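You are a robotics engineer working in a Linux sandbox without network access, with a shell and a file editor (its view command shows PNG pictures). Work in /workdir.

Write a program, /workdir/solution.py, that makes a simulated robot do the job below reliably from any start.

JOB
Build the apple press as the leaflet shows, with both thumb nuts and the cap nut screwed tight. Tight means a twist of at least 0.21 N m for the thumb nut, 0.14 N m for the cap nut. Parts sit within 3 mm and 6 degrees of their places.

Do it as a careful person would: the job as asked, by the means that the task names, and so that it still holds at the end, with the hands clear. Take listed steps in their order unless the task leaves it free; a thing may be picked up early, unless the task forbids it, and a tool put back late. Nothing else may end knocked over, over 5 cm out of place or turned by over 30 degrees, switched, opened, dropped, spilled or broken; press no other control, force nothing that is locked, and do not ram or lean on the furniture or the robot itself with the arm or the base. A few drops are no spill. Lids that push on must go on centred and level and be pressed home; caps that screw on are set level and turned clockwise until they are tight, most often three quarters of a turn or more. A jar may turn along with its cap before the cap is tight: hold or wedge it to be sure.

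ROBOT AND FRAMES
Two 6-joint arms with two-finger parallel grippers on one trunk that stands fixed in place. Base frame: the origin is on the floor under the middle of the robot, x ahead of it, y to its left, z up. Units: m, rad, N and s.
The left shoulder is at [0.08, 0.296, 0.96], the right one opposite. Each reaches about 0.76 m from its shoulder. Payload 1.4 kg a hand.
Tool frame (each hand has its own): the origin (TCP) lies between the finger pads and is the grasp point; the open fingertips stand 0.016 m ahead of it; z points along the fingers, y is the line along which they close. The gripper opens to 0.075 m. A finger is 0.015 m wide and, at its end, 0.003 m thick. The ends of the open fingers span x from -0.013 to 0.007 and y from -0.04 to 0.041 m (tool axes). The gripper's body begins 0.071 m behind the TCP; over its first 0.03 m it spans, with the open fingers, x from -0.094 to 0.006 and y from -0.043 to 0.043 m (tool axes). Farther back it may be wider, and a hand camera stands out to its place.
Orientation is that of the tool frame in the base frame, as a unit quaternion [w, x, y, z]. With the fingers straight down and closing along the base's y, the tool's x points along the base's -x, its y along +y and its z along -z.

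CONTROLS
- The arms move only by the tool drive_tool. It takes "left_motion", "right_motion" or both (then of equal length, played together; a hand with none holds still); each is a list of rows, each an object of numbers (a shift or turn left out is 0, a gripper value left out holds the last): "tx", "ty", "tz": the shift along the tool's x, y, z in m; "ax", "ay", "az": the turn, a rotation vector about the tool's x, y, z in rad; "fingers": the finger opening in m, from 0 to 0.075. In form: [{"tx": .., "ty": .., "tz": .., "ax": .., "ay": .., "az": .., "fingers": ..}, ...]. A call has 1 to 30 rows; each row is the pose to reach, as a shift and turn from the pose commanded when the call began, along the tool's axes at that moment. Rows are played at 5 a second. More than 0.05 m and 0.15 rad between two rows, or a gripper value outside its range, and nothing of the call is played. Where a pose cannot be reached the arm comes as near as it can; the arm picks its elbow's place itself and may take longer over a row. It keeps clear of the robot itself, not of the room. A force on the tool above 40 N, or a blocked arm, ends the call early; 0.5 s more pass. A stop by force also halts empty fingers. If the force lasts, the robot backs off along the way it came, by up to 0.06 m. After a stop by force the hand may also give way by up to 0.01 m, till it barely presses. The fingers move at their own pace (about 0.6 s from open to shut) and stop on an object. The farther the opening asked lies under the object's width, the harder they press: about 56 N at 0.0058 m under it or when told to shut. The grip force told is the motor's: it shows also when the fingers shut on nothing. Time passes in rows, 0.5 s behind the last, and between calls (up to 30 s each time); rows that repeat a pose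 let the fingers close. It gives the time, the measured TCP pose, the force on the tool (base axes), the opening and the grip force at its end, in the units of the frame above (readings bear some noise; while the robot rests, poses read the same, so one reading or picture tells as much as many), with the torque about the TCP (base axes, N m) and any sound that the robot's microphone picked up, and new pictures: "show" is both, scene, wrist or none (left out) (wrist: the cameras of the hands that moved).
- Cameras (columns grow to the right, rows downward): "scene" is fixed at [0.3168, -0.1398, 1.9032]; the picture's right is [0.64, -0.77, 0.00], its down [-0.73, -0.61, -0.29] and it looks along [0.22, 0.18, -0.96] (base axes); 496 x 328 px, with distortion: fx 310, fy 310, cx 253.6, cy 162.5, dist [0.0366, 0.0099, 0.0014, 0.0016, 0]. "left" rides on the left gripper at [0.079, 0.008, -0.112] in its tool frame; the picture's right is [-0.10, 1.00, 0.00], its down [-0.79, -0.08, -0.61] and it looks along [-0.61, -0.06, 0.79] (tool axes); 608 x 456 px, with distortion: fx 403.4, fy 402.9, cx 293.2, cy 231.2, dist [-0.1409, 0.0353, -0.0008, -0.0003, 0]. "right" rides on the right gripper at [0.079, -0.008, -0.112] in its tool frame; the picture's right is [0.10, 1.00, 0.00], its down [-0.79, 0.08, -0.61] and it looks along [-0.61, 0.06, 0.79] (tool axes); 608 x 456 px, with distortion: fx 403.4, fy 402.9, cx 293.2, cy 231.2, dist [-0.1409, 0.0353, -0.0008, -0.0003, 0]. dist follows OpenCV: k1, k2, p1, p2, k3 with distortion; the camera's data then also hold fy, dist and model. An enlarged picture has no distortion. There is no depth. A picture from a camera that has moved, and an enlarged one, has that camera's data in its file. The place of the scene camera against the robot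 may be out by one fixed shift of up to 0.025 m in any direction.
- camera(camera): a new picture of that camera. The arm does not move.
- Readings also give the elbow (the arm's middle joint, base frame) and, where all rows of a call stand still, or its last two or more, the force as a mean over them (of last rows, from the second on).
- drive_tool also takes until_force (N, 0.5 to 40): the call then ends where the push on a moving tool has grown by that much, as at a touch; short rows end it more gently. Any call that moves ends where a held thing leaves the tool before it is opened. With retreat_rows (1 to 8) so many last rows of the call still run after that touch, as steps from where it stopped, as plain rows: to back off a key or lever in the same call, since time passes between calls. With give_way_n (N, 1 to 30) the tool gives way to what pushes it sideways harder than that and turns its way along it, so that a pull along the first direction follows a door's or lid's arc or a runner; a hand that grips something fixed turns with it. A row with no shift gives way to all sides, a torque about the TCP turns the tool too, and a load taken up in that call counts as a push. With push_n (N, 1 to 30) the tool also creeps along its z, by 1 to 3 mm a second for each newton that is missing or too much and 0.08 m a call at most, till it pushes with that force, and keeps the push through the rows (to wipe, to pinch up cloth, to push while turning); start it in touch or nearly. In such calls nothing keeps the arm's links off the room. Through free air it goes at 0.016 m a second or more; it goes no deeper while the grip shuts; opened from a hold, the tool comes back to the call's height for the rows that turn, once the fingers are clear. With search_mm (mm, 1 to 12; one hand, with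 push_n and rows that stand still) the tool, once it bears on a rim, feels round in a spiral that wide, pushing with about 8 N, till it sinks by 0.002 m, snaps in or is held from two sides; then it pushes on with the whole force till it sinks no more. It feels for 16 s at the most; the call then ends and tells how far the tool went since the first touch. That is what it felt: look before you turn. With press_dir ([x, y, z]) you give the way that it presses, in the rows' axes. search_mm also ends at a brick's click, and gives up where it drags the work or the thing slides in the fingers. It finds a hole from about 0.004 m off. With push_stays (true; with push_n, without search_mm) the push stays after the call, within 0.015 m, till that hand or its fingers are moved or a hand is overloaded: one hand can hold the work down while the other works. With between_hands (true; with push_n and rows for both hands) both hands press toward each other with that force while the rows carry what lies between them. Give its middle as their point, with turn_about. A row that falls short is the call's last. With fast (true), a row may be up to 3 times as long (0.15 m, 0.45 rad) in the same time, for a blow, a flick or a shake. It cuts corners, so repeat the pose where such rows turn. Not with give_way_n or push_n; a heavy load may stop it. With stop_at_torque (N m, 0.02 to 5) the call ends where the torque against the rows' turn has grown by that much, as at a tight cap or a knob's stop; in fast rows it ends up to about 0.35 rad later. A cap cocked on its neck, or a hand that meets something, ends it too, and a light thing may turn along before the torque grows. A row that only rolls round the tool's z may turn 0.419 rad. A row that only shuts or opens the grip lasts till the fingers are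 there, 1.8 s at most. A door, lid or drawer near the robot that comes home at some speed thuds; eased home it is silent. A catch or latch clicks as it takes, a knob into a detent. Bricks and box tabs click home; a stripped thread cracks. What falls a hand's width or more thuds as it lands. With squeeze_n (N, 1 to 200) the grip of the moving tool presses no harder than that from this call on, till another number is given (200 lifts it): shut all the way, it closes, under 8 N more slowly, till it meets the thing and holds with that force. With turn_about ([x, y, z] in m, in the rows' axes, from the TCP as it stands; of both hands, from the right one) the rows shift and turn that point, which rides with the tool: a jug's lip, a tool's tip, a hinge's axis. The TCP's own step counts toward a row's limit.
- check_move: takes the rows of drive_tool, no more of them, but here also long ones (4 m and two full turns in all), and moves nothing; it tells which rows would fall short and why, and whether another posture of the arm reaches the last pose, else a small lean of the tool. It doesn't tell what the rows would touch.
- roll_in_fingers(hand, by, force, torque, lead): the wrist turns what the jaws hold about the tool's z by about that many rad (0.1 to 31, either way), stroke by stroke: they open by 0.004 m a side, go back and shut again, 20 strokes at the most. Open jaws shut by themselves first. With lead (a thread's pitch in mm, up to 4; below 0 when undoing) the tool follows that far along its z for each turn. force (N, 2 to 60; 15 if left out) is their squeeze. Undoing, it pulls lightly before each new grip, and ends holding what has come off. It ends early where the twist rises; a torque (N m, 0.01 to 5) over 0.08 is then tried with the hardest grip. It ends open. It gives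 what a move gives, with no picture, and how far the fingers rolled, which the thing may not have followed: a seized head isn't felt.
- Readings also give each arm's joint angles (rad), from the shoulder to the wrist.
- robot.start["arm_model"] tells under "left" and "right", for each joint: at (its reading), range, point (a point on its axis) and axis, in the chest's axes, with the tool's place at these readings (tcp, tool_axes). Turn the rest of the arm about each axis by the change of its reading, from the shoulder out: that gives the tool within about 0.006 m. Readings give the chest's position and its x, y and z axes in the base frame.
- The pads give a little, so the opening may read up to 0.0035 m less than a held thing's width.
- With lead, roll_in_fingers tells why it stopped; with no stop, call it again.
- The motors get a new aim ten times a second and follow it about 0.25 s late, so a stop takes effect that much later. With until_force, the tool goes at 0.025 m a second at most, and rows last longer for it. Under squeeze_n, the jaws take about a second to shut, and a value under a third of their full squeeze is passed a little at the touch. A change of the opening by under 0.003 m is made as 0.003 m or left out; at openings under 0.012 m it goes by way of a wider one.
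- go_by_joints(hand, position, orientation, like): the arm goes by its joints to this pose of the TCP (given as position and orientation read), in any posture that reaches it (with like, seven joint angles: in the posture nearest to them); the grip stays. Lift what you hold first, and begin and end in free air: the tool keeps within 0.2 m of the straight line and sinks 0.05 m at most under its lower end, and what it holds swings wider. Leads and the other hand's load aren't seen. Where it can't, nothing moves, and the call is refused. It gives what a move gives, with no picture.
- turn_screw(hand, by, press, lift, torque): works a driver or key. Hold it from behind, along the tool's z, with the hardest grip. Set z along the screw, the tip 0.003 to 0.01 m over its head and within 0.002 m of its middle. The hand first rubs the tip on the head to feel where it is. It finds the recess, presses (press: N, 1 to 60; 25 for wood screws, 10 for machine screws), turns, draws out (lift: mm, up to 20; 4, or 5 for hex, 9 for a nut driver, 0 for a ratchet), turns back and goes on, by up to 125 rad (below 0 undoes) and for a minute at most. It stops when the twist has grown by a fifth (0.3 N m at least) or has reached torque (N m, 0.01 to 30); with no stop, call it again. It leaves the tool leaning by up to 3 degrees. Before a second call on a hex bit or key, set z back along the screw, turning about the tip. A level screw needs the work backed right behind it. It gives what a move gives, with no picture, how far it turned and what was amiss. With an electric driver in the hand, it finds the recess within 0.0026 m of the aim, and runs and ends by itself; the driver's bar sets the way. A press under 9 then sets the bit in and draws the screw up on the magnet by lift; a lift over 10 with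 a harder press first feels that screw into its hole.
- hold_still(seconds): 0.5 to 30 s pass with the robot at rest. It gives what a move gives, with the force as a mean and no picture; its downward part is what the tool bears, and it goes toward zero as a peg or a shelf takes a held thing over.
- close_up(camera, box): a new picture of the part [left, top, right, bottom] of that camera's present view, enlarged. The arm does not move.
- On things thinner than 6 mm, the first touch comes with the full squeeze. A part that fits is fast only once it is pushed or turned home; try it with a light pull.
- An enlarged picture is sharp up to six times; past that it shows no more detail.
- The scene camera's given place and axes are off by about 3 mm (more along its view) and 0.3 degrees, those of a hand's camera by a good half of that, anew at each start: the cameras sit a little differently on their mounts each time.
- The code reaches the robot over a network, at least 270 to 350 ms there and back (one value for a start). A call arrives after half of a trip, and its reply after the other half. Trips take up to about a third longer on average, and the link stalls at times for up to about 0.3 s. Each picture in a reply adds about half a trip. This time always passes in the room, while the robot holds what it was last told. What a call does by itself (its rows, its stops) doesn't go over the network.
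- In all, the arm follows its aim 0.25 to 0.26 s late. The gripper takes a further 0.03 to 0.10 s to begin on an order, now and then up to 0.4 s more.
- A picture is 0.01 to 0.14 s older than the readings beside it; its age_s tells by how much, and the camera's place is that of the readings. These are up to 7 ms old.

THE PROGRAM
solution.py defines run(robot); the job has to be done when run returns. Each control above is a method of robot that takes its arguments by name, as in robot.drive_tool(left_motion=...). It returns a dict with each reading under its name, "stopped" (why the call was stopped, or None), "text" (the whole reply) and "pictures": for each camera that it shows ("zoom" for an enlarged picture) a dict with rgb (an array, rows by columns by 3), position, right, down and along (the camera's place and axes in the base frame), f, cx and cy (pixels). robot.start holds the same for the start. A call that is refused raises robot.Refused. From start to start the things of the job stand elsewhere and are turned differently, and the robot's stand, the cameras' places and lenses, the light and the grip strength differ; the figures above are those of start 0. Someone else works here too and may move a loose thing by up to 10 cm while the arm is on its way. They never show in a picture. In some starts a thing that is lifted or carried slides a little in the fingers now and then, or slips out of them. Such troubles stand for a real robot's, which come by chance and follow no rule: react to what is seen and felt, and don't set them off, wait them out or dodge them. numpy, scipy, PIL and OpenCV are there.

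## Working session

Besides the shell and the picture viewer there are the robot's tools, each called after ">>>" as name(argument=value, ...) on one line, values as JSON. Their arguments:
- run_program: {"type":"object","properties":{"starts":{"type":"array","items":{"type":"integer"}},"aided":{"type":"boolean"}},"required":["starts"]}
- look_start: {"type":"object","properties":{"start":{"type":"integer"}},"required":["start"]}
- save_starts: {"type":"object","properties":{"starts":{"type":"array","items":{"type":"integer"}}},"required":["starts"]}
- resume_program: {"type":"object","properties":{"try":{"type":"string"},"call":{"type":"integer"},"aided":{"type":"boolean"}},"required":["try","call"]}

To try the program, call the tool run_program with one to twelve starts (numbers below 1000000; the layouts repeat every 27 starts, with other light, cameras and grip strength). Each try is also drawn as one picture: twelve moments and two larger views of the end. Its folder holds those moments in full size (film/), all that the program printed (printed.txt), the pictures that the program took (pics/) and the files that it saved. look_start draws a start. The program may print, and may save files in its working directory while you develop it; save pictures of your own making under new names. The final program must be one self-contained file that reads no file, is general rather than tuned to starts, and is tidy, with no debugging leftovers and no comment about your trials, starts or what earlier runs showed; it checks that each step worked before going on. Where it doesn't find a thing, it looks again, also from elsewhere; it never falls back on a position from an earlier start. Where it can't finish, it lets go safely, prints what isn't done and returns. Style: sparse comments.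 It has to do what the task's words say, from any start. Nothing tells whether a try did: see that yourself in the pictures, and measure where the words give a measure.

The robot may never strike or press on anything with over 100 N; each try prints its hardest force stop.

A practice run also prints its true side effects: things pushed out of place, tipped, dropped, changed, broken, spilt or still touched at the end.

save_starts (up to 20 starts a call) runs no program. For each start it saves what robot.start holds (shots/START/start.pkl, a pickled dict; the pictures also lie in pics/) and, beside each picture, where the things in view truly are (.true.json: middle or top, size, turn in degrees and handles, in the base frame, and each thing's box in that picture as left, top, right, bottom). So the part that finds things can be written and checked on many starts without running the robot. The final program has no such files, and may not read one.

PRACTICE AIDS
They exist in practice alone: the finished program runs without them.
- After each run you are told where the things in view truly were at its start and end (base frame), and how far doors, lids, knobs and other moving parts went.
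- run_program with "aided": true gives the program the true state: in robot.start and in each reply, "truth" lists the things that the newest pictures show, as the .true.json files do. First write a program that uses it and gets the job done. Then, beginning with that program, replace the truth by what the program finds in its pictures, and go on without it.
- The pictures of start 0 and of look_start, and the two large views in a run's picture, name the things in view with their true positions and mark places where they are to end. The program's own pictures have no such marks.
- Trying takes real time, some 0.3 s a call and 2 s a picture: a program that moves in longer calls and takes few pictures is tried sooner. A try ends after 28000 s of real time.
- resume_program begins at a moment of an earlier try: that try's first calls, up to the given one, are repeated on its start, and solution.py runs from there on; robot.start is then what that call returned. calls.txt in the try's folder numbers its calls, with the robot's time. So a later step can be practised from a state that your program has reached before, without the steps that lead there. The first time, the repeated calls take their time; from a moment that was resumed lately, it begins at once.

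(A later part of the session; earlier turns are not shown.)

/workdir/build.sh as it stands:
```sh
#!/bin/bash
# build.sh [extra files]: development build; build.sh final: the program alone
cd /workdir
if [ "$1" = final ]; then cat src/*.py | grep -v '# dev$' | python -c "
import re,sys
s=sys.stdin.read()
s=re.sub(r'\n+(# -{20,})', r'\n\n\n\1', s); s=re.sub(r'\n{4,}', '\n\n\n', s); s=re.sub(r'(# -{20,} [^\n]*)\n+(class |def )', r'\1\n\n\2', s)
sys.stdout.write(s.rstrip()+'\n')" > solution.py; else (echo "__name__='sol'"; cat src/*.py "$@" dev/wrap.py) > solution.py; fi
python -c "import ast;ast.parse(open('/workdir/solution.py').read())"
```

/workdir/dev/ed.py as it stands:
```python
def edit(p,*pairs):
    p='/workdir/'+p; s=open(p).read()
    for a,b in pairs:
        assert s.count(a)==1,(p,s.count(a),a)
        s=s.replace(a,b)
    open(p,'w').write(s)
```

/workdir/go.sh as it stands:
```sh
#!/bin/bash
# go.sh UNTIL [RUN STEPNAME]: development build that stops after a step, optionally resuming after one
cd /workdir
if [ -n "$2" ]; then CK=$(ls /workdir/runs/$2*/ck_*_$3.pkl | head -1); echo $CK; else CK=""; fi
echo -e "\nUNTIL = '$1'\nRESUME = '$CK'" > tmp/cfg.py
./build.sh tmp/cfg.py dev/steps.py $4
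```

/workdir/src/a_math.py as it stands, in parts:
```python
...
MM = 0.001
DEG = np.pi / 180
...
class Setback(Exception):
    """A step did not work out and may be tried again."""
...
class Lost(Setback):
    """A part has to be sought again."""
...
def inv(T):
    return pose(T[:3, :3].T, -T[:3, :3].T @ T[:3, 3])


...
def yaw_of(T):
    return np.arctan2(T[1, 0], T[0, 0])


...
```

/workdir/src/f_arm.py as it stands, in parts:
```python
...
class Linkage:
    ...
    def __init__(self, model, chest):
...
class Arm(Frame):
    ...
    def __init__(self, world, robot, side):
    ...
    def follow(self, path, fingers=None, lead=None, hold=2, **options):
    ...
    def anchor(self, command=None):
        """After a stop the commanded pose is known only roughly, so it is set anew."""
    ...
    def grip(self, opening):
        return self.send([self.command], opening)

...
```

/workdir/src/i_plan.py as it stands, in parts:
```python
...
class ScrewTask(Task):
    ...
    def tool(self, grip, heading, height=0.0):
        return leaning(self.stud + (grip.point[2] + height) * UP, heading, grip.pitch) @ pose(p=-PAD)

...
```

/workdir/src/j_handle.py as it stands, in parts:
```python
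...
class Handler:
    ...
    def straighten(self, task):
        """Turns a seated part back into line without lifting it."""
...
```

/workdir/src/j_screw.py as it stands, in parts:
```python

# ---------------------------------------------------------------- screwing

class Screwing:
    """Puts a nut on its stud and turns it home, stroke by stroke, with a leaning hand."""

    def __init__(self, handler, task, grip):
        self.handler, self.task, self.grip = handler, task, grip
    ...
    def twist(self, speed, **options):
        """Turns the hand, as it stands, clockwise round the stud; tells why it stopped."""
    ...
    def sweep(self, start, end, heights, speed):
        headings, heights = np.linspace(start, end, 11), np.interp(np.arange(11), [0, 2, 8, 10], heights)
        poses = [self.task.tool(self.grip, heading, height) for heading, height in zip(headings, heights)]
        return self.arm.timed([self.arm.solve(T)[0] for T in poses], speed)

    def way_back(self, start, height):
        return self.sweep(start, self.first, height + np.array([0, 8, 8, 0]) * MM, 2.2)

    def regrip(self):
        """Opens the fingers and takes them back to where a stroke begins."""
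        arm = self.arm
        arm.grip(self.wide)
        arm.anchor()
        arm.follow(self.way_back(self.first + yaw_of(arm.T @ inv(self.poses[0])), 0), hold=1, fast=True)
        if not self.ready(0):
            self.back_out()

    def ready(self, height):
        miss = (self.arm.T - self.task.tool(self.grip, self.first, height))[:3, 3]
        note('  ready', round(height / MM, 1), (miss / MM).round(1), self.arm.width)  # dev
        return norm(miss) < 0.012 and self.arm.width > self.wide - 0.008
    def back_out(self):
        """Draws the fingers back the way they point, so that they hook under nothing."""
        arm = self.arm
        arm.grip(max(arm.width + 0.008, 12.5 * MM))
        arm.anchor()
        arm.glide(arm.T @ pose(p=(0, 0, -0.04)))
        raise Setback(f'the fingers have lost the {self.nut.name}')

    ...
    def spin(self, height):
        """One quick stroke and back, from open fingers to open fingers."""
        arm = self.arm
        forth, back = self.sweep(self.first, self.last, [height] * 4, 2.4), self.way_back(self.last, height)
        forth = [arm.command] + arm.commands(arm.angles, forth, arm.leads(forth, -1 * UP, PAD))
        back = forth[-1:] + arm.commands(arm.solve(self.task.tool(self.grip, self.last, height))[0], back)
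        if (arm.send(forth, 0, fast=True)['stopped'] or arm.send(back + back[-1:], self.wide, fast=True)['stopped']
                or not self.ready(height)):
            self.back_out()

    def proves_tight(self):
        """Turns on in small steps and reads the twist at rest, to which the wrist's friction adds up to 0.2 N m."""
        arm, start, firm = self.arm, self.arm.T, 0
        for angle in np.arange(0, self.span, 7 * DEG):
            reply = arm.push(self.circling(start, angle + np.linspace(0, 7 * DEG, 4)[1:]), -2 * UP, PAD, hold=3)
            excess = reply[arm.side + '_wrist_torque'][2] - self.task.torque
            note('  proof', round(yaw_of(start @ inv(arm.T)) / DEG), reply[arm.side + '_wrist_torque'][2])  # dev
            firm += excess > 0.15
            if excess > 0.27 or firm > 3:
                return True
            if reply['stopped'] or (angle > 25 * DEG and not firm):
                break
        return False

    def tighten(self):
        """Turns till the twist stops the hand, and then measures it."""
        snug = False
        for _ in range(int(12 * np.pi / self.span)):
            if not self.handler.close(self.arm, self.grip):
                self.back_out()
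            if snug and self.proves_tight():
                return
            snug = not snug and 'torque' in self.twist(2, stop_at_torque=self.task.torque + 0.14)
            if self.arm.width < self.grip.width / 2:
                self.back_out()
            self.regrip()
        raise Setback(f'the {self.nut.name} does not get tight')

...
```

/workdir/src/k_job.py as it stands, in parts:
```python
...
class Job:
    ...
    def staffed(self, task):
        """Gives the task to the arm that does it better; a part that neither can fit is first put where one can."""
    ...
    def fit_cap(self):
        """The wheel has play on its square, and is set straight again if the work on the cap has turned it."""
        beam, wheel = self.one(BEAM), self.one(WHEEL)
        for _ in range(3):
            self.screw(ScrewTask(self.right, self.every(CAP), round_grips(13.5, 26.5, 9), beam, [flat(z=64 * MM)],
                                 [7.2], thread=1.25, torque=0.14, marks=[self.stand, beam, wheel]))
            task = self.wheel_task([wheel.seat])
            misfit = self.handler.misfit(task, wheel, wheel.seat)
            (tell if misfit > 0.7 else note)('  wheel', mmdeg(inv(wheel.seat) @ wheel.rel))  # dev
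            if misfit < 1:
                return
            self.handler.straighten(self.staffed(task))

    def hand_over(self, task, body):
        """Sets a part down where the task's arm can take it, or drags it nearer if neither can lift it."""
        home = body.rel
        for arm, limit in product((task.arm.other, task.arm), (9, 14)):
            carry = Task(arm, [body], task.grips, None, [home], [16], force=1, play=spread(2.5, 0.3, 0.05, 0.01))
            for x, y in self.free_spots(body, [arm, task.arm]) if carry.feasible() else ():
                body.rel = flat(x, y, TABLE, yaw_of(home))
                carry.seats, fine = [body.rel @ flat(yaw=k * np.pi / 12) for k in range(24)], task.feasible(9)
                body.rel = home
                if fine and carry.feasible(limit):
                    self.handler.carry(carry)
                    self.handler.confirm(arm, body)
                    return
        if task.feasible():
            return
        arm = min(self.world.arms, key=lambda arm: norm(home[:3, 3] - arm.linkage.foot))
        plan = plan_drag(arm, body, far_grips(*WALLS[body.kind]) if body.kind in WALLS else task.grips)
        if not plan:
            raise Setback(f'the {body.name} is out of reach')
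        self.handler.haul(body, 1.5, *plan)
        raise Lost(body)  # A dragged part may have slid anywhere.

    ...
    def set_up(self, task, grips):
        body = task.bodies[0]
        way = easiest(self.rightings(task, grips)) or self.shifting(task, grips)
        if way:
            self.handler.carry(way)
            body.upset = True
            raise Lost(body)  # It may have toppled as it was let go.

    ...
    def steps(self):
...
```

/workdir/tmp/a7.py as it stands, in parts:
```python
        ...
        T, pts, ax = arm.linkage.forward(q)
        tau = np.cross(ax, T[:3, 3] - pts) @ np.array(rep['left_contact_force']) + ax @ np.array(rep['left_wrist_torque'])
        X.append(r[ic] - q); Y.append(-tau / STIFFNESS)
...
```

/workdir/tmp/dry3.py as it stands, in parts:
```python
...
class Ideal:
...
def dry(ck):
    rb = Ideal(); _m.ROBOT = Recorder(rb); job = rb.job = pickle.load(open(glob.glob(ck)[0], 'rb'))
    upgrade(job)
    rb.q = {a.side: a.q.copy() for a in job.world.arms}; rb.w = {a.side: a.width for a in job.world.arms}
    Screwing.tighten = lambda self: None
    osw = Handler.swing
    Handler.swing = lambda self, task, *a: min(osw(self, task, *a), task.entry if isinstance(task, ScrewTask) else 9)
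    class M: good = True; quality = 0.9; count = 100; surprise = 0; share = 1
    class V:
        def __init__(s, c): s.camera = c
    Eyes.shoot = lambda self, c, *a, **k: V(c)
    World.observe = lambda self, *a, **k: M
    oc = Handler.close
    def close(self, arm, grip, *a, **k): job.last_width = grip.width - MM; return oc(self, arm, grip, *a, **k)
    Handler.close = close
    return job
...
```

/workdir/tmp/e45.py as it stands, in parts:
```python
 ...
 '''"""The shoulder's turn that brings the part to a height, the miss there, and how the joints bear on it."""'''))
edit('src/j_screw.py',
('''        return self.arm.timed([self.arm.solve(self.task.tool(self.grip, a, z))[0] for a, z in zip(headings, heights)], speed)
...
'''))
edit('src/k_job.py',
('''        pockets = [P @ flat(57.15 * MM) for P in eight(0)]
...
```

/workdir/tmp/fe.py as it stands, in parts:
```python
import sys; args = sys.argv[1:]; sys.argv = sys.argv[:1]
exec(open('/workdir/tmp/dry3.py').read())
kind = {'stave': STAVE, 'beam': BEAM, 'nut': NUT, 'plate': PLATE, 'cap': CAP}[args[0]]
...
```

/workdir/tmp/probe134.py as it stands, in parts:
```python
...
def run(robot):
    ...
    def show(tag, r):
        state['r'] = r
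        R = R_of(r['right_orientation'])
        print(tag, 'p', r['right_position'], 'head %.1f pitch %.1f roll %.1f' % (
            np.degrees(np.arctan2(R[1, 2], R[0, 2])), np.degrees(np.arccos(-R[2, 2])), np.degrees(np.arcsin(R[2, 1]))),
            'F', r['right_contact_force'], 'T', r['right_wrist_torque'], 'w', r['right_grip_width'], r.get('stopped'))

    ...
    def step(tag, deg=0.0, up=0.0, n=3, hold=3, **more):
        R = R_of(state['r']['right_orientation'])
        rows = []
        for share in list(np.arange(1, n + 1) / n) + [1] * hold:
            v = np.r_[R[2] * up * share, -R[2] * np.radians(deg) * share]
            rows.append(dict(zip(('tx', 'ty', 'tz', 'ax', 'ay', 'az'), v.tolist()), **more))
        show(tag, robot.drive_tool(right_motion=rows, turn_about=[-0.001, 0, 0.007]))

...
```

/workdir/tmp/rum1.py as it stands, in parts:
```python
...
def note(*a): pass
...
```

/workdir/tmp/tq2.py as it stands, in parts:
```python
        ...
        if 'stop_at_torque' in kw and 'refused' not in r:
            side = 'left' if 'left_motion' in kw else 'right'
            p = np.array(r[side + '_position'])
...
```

```bash
cd /workdir && python - <<'E'
import sys; sys.path.insert(0,'dev')
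from ed import edit
edit('src/j_screw.py',
("""# ---------------------------------------------------------------- screwing

class""", """# ---------------------------------------------------------------- screwing

HIGH_GRIP = 2.5 * MM


class"""),
("""    def way_back(self, start, height):
        return self.sweep(start, self.first, height + np.array([0, 8, 8, 0]) * MM, 2.2)

    def regrip(self):
        \"\"\"Opens the fingers and takes them back to where a stroke begins.\"\"\"
        arm = self.arm
        arm.grip(self.wide)
        arm.anchor()
        arm.follow(self.way_back(self.first + yaw_of(arm.T @ inv(self.poses[0])), 0), hold=1, fast=True)
        if not self.ready(0):
            self.back_out()

    def ready(self, height):
        miss = (self.arm.T - self.task.tool(self.grip, self.first, height))[:3, 3]
""", """    def hop(self, start, end, height):
        return self.sweep(start, end, height + np.array([0, 8, 8, 0]) * MM, 2.2)

    def regrip(self, heading):
        \"\"\"Takes a new grip, high on the nut so that the fingertips keep off what lies under it.\"\"\"
        arm = self.arm
        if arm.width < self.grip.width / 2:
            self.back_out()
        arm.grip(self.wide)
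        arm.anchor()
        arm.follow(self.hop(self.first + yaw_of(arm.T @ inv(self.poses[0])), heading, HIGH_GRIP), hold=1, fast=True)
        if not self.ready(heading, HIGH_GRIP) or not self.handler.close(arm, self.grip):
            self.back_out()

    def ready(self, heading, height):
        miss = (self.arm.T - self.task.tool(self.grip, heading, height))[:3, 3]
"""),
("self.way_back(self.last, height)", "self.hop(self.last, self.first, height)"),
("or not self.ready(height)):", "or not self.ready(self.first, height)):"),
("""    def proves_tight(self):
        \"\"\"Turns on in small steps and reads the twist at rest, to which the wrist's friction adds up to 0.2 N m.\"\"\"
        arm, start, firm = self.arm, self.arm.T, 0
        for angle in np.arange(0, self.span, 7 * DEG):
""", """    def proves_tight(self, heading):
        \"\"\"Turns on in small steps and reads the twist at rest, to which the wrist's friction adds up to 0.2 N m.\"\"\"
        self.regrip(heading)
        arm, start, firm = self.arm, self.arm.T, 0
        for angle in np.arange(0, heading - self.last, 7 * DEG):
"""),
("""        \"\"\"Turns till the twist stops the hand, and then measures it.\"\"\"
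        snug = False
        for _ in range(int(12 * np.pi / self.span)):
            if not self.handler.close(self.arm, self.grip):
                self.back_out()
            if snug and self.proves_tight():
                return
            snug = not snug and 'torque' in self.twist(2, stop_at_torque=self.task.torque + 0.14)
            if self.arm.width < self.grip.width / 2:
                self.back_out()
            self.regrip()
""", """        \"\"\"Turns till the twist stops the hand; measures it from two sides, as a caught finger feels the same.\"\"\"
        for _ in range(int(10 * np.pi / self.span)):
            self.regrip(self.first)
            snug = 'torque' in self.twist(2, stop_at_torque=self.task.torque + 0.14)
            if snug and self.proves_tight(self.first) and self.proves_tight(self.first - self.span / 3):
                return
"""))
edit('src/k_job.py',
("""            self.handler.straighten(self.staffed(task))

""", """            self.handler.straighten(self.staffed(task))
        raise Setback('the wheel does not stay straight')

"""))
E
./go.sh clear >/dev/null && cat > tmp/dry4.py <<'E'
import sys
args=sys.argv[1:]; sys.argv=sys.argv[:1]
src=open('/workdir/tmp/dry3.py').read().replace("Screwing.tighten = lambda self: None","pass")
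exec(src)
_reply=Ideal.reply; _drive=Ideal.drive_tool
COUNT=[0]
def drive(self, **kw):
    r=_drive(self, **kw)
    if 'stop_at_torque' in kw:
        COUNT[0]+=1
        if COUNT[0]%2==0: r['stopped']='the torque grew'
    rows=kw.get('left_motion') or kw.get('right_motion')
    self.k=getattr(self,'k',0)+1
    r['left_wrist_torque']=r['right_wrist_torque']=[0,0,0.6 if self.k%3==0 else 0.3]
    return r
Ideal.drive_tool=drive
job=dry(f'/workdir/runs/{args[0]}*/ck_*_{args[1]}.pkl')
for name, step in job.steps()[job.progress:][:int(args[2])]:
    t = time.process_time(); note('STEP', name); step(); print('cpu', time.process_time() - t)
E
cd tmp/w1 && timeout 500 python ../dry4.py 043_start114 beam 4 2>&1 | grep -v "ready [3-9]" | grep "STEP\|ready\|proof\|twist\|screw\|Error\|Trace\|File\|cpu\|height" | cut -c1-120 | tail -80
```

```text
[0] 0s STEP first thumb nut
[0] 0s screw right thumb nut pitch 32 69.0395529813408 -20.960447018659202
[11] 0s   twist 90 90 None [0, 0, 0.3]
[15] 0s screw right thumb nut pitch 48 89.0395529813408 -40.9604470186592
[19] 0s   height 8.0
[41] 0s   ready 2.6 [ 0.   0.  -1.2] 0.0575
[43] 0s   ready 2.0 [ 0.   0.  -1.2] 0.0575
[45] 0s   ready 1.5 [ 0.   0.  -1.2] 0.0575
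[46] 0s   height 1.5
[48] 0s   ready 2.5 [-0.  0.  0.] 0.0575
[50] 0s   twist 130 130 None [0, 0, 0.3]
[52] 0s   ready 2.5 [-0.   0.  -0.1] 0.0575
[54] 0s   twist 130 130 the torque grew [0, 0, 0.6]
[57] 0s   ready 2.5 [-0.   0.  -0.1] 0.0575
[59] 0s   proof 7 0.3
[60] 0s   proof 14 0.3
[61] 0s   proof 21 0.6
[63] 0s   ready 2.5 [0. 0. 0.] 0.0575
[65] 0s   proof 7 0.3
[66] 0s   proof 14 0.3
[67] 0s   proof 21 0.6
cpu 5.783564051
[70] 0s STEP second thumb nut
[70] 0s screw right thumb nut pitch 48 67.77185402895839 17.77185402895839
[81] 0s   twist 50 50 None [0, 0, 0.3]
[85] 0s screw left thumb nut pitch 40 40.00482879985883 -89.99517120014117
[89] 0s   height 8.0
[111] 0s   ready 2.6 [ 0.   0.  -0.1] 0.0575
[113] 0s   ready 2.0 [ 0.   0.  -0.1] 0.0575
[115] 0s   ready 1.5 [ 0.   0.  -0.1] 0.0575
[116] 0s   height 1.5
[118] 0s   ready 2.5 [0.  0.  0.1] 0.0575
[120] 0s   twist 130 130 None [0, 0, 0.3]
[122] 0s   ready 2.5 [ 0.   0.  -0.1] 0.0575
[124] 0s   twist 130 130 the torque grew [0, 0, 0.3]
[127] 0s   ready 2.5 [ 0.   0.  -0.1] 0.0575
[129] 0s   proof 7 0.6
[131] 0s   ready 2.5 [ 0. -0.  0.] 0.0575
[133] 0s   proof 7 0.3
[134] 0s   proof 14 0.3
[135] 0s   proof 21 0.6
cpu 4.929800954999999
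[138] 0s STEP wheel
cpu 1.7515231830000015
[156] 0s STEP cap nut
[156] 0s screw right cap nut pitch 48 69.24358028091702 -0.75641971908298
[167] 0s   twist 70 70 None [0, 0, 0.3]
[171] 0s screw left cap nut pitch 55 21.10920680859621 -88.89079319140379
[175] 0s   height 6.2
[195] 0s   ready 2.8 [ 0.   0.  -0.1] 0.0545
[197] 0s   ready 2.4 [ 0.   0.  -0.1] 0.0545
[199] 0s   ready 2.0 [ 0.   0.  -0.1] 0.0545
[201] 0s   ready 1.6 [ 0.   0.  -0.1] 0.0545
[203] 0s   ready 1.2 [ 0.   0.  -0.1] 0.0545
[204] 0s   height 1.23
[206] 0s   ready 2.5 [-0.   0.1  0.6] 0.0545
[208] 0s   twist 110 109 None [0, 0, 0.6]
[210] 0s   ready 2.5 [ 0.   0.  -0.1] 0.0545
[212] 0s   twist 110 109 the torque grew [0, 0, 0.3]
[215] 0s   ready 2.5 [ 0.   0.  -0.1] 0.0545
[217] 0s   proof 7 0.3
[218] 0s   proof 14 0.6
[220] 0s   ready 2.5 [ 0. -0.  0.] 0.0545
[222] 0s   proof 7 0.3
[223] 0s   proof 14 0.3
[224] 0s   proof 21 0.6
cpu 4.951016664000001
```

```bash
cd /workdir && grep -n -A22 "def attempt" src/k_job.py; grep -n -B8 -A2 "raise Lost" src/f_arm.py; grep -n -A8 "^class Lost" src/a_math.py
```

```text
148:    def attempt(self, step):
149-        """Does a step, clearing up after each setback; gives the last one if it cannot be done."""
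150-        trouble = None
151-        for _ in range(8):
152-            try:
153-                if trouble:
154-                    self.recover()
155-                return step()
156-            except Impasse as impasse:
157-                return impasse
158-            except Exception as setback:
159-                if not isinstance(setback, Setback): traceback.print_exc(file=sys.stdout)  # dev
160-                trouble = setback
161-                tell('SETBACK', trouble, traceback.extract_tb(trouble.__traceback__)[-2].name)  # dev
162-                if isinstance(trouble, Lost) and trouble.body not in self.missing:
163-                    self.world.bodies.remove(trouble.body)
164-                    self.missing.append(trouble.body)
165-        return trouble
166-
167-    def staffed(self, task):
168-        """Gives the task to the arm that does it better; a part that neither can fit is first put where one can."""
169-        arm, body, grips = task.arm, task.bodies[0], task.grips
170-        askew = tilt_of(body.T) > ASKEW
259-            if reply['stopped']:
260-                break
261-        if self.held and reply['stopped']:
262-            self.world.take_readings(self.robot.hold_still(seconds=0.8))
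263-        if self.held and self.width < self.gripped / 2:
264-            body, self.held = self.held, None
265-            body.attach(None)
266-            body.upset = True
267:            raise Lost(body)
268-        return reply
269-
31:class Lost(Setback):
32-    """A part has to be sought again."""
33-
34-    def __init__(self, body):
35-        super().__init__(f'the {body.name} is not where it was')
36-        self.body = body
37-
38-
39-# ---------------------------------------------------------------- geometry
```

```bash
cd /workdir && python - <<'E'
import sys; sys.path.insert(0,'dev')
from ed import edit
edit('src/a_math.py',("""    def __init__(self, body):
        super().__init__(f'the {body.name} is not where it was')
""","""    def __init__(self, body, why='is not where it was'):
        super().__init__(f'the {body.name} {why}')
"""))
edit('src/f_arm.py',("""            body.upset = True
            raise Lost(body)
""","""            body.upset = True
            raise Lost(body, 'has slipped from the fingers')
"""))
edit('src/k_job.py',("""                trouble = setback
""","""                trouble = setback
                print(f'Setback: {trouble}.')
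"""),
("raise Lost(body)  # A dragged part may have slid anywhere.","raise Lost(body, 'was dragged and may have slid')"),
("raise Lost(body)  # It may have toppled as it was let go.","raise Lost(body, 'was set down and may have toppled')"))
E
./build.sh final && python tmp/undef.py | grep -v "unused local"; awk 'length>120' solution.py; diff bak/final_044.py solution.py; cp solution.py bak/final_046.py
```

```text
unused top ['run']
unused methods []
unread attrs []
34,35c34,35
<     def __init__(self, body):
<         super().__init__(f'the {body.name} is not where it was')
---
>     def __init__(self, body, why='is not where it was'):
>         super().__init__(f'the {body.name} {why}')
1044c1044
<             raise Lost(body)
---
>             raise Lost(body, 'has slipped from the fingers')
2280a2281,2283
> HIGH_GRIP = 2.5 * MM
> 
> 
2307,2308c2310,2311
<     def way_back(self, start, height):
<         return self.sweep(start, self.first, height + np.array([0, 8, 8, 0]) * MM, 2.2)
---
>     def hop(self, start, end, height):
>         return self.sweep(start, end, height + np.array([0, 8, 8, 0]) * MM, 2.2)
2310,2311c2313,2314
<     def regrip(self):
<         """Opens the fingers and takes them back to where a stroke begins."""
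---
>     def regrip(self, heading):
>         """Takes a new grip, high on the nut so that the fingertips keep off what lies under it."""
2312a2316,2317
>         if arm.width < self.grip.width / 2:
>             self.back_out()
2315,2316c2320,2321
<         arm.follow(self.way_back(self.first + yaw_of(arm.T @ inv(self.poses[0])), 0), hold=1, fast=True)
<         if not self.ready(0):
---
>         arm.follow(self.hop(self.first + yaw_of(arm.T @ inv(self.poses[0])), heading, HIGH_GRIP), hold=1, fast=True)
>         if not self.ready(heading, HIGH_GRIP) or not self.handler.close(arm, self.grip):
2319,2320c2324,2325
<     def ready(self, height):
<         miss = (self.arm.T - self.task.tool(self.grip, self.first, height))[:3, 3]
---
>     def ready(self, heading, height):
>         miss = (self.arm.T - self.task.tool(self.grip, heading, height))[:3, 3]
2370c2375
<         forth, back = self.sweep(self.first, self.last, [height] * 4, 2.4), self.way_back(self.last, height)
---
>         forth, back = self.sweep(self.first, self.last, [height] * 4, 2.4), self.hop(self.last, self.first, height)
2374c2379
<                 or not self.ready(height)):
---
>                 or not self.ready(self.first, height)):
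2377c2382
<     def proves_tight(self):
---
>     def proves_tight(self, heading):
2378a2384
>         self.regrip(heading)
2380c2386
<         for angle in np.arange(0, self.span, 7 * DEG):
---
>         for angle in np.arange(0, heading - self.last, 7 * DEG):
2391,2396c2397,2401
<         """Turns till the twist stops the hand, and then measures it."""
<         snug = False
<         for _ in range(int(12 * np.pi / self.span)):
<             if not self.handler.close(self.arm, self.grip):
<                 self.back_out()
<             if snug and self.proves_tight():
---
>         """Turns till the twist stops the hand; measures it from two sides, as a caught finger feels the same."""
>         for _ in range(int(10 * np.pi / self.span)):
>             self.regrip(self.first)
>             snug = 'torque' in self.twist(2, stop_at_torque=self.task.torque + 0.14)
>             if snug and self.proves_tight(self.first) and self.proves_tight(self.first - self.span / 3):
2398,2401d2402
<             snug = not snug and 'torque' in self.twist(2, stop_at_torque=self.task.torque + 0.14)
<             if self.arm.width < self.grip.width / 2:
<                 self.back_out()
<             self.regrip()
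2579a2581
>                 print(f'Setback: {trouble}.')
2675a2678
>         raise Setback('the wheel does not stay straight')
2697c2700
<         raise Lost(body)  # A dragged part may have slid anywhere.
---
>         raise Lost(body, 'was dragged and may have slid')
2741c2744
<             raise Lost(body)  # It may have toppled as it was let go.
---
>             raise Lost(body, 'was set down and may have toppled')
```

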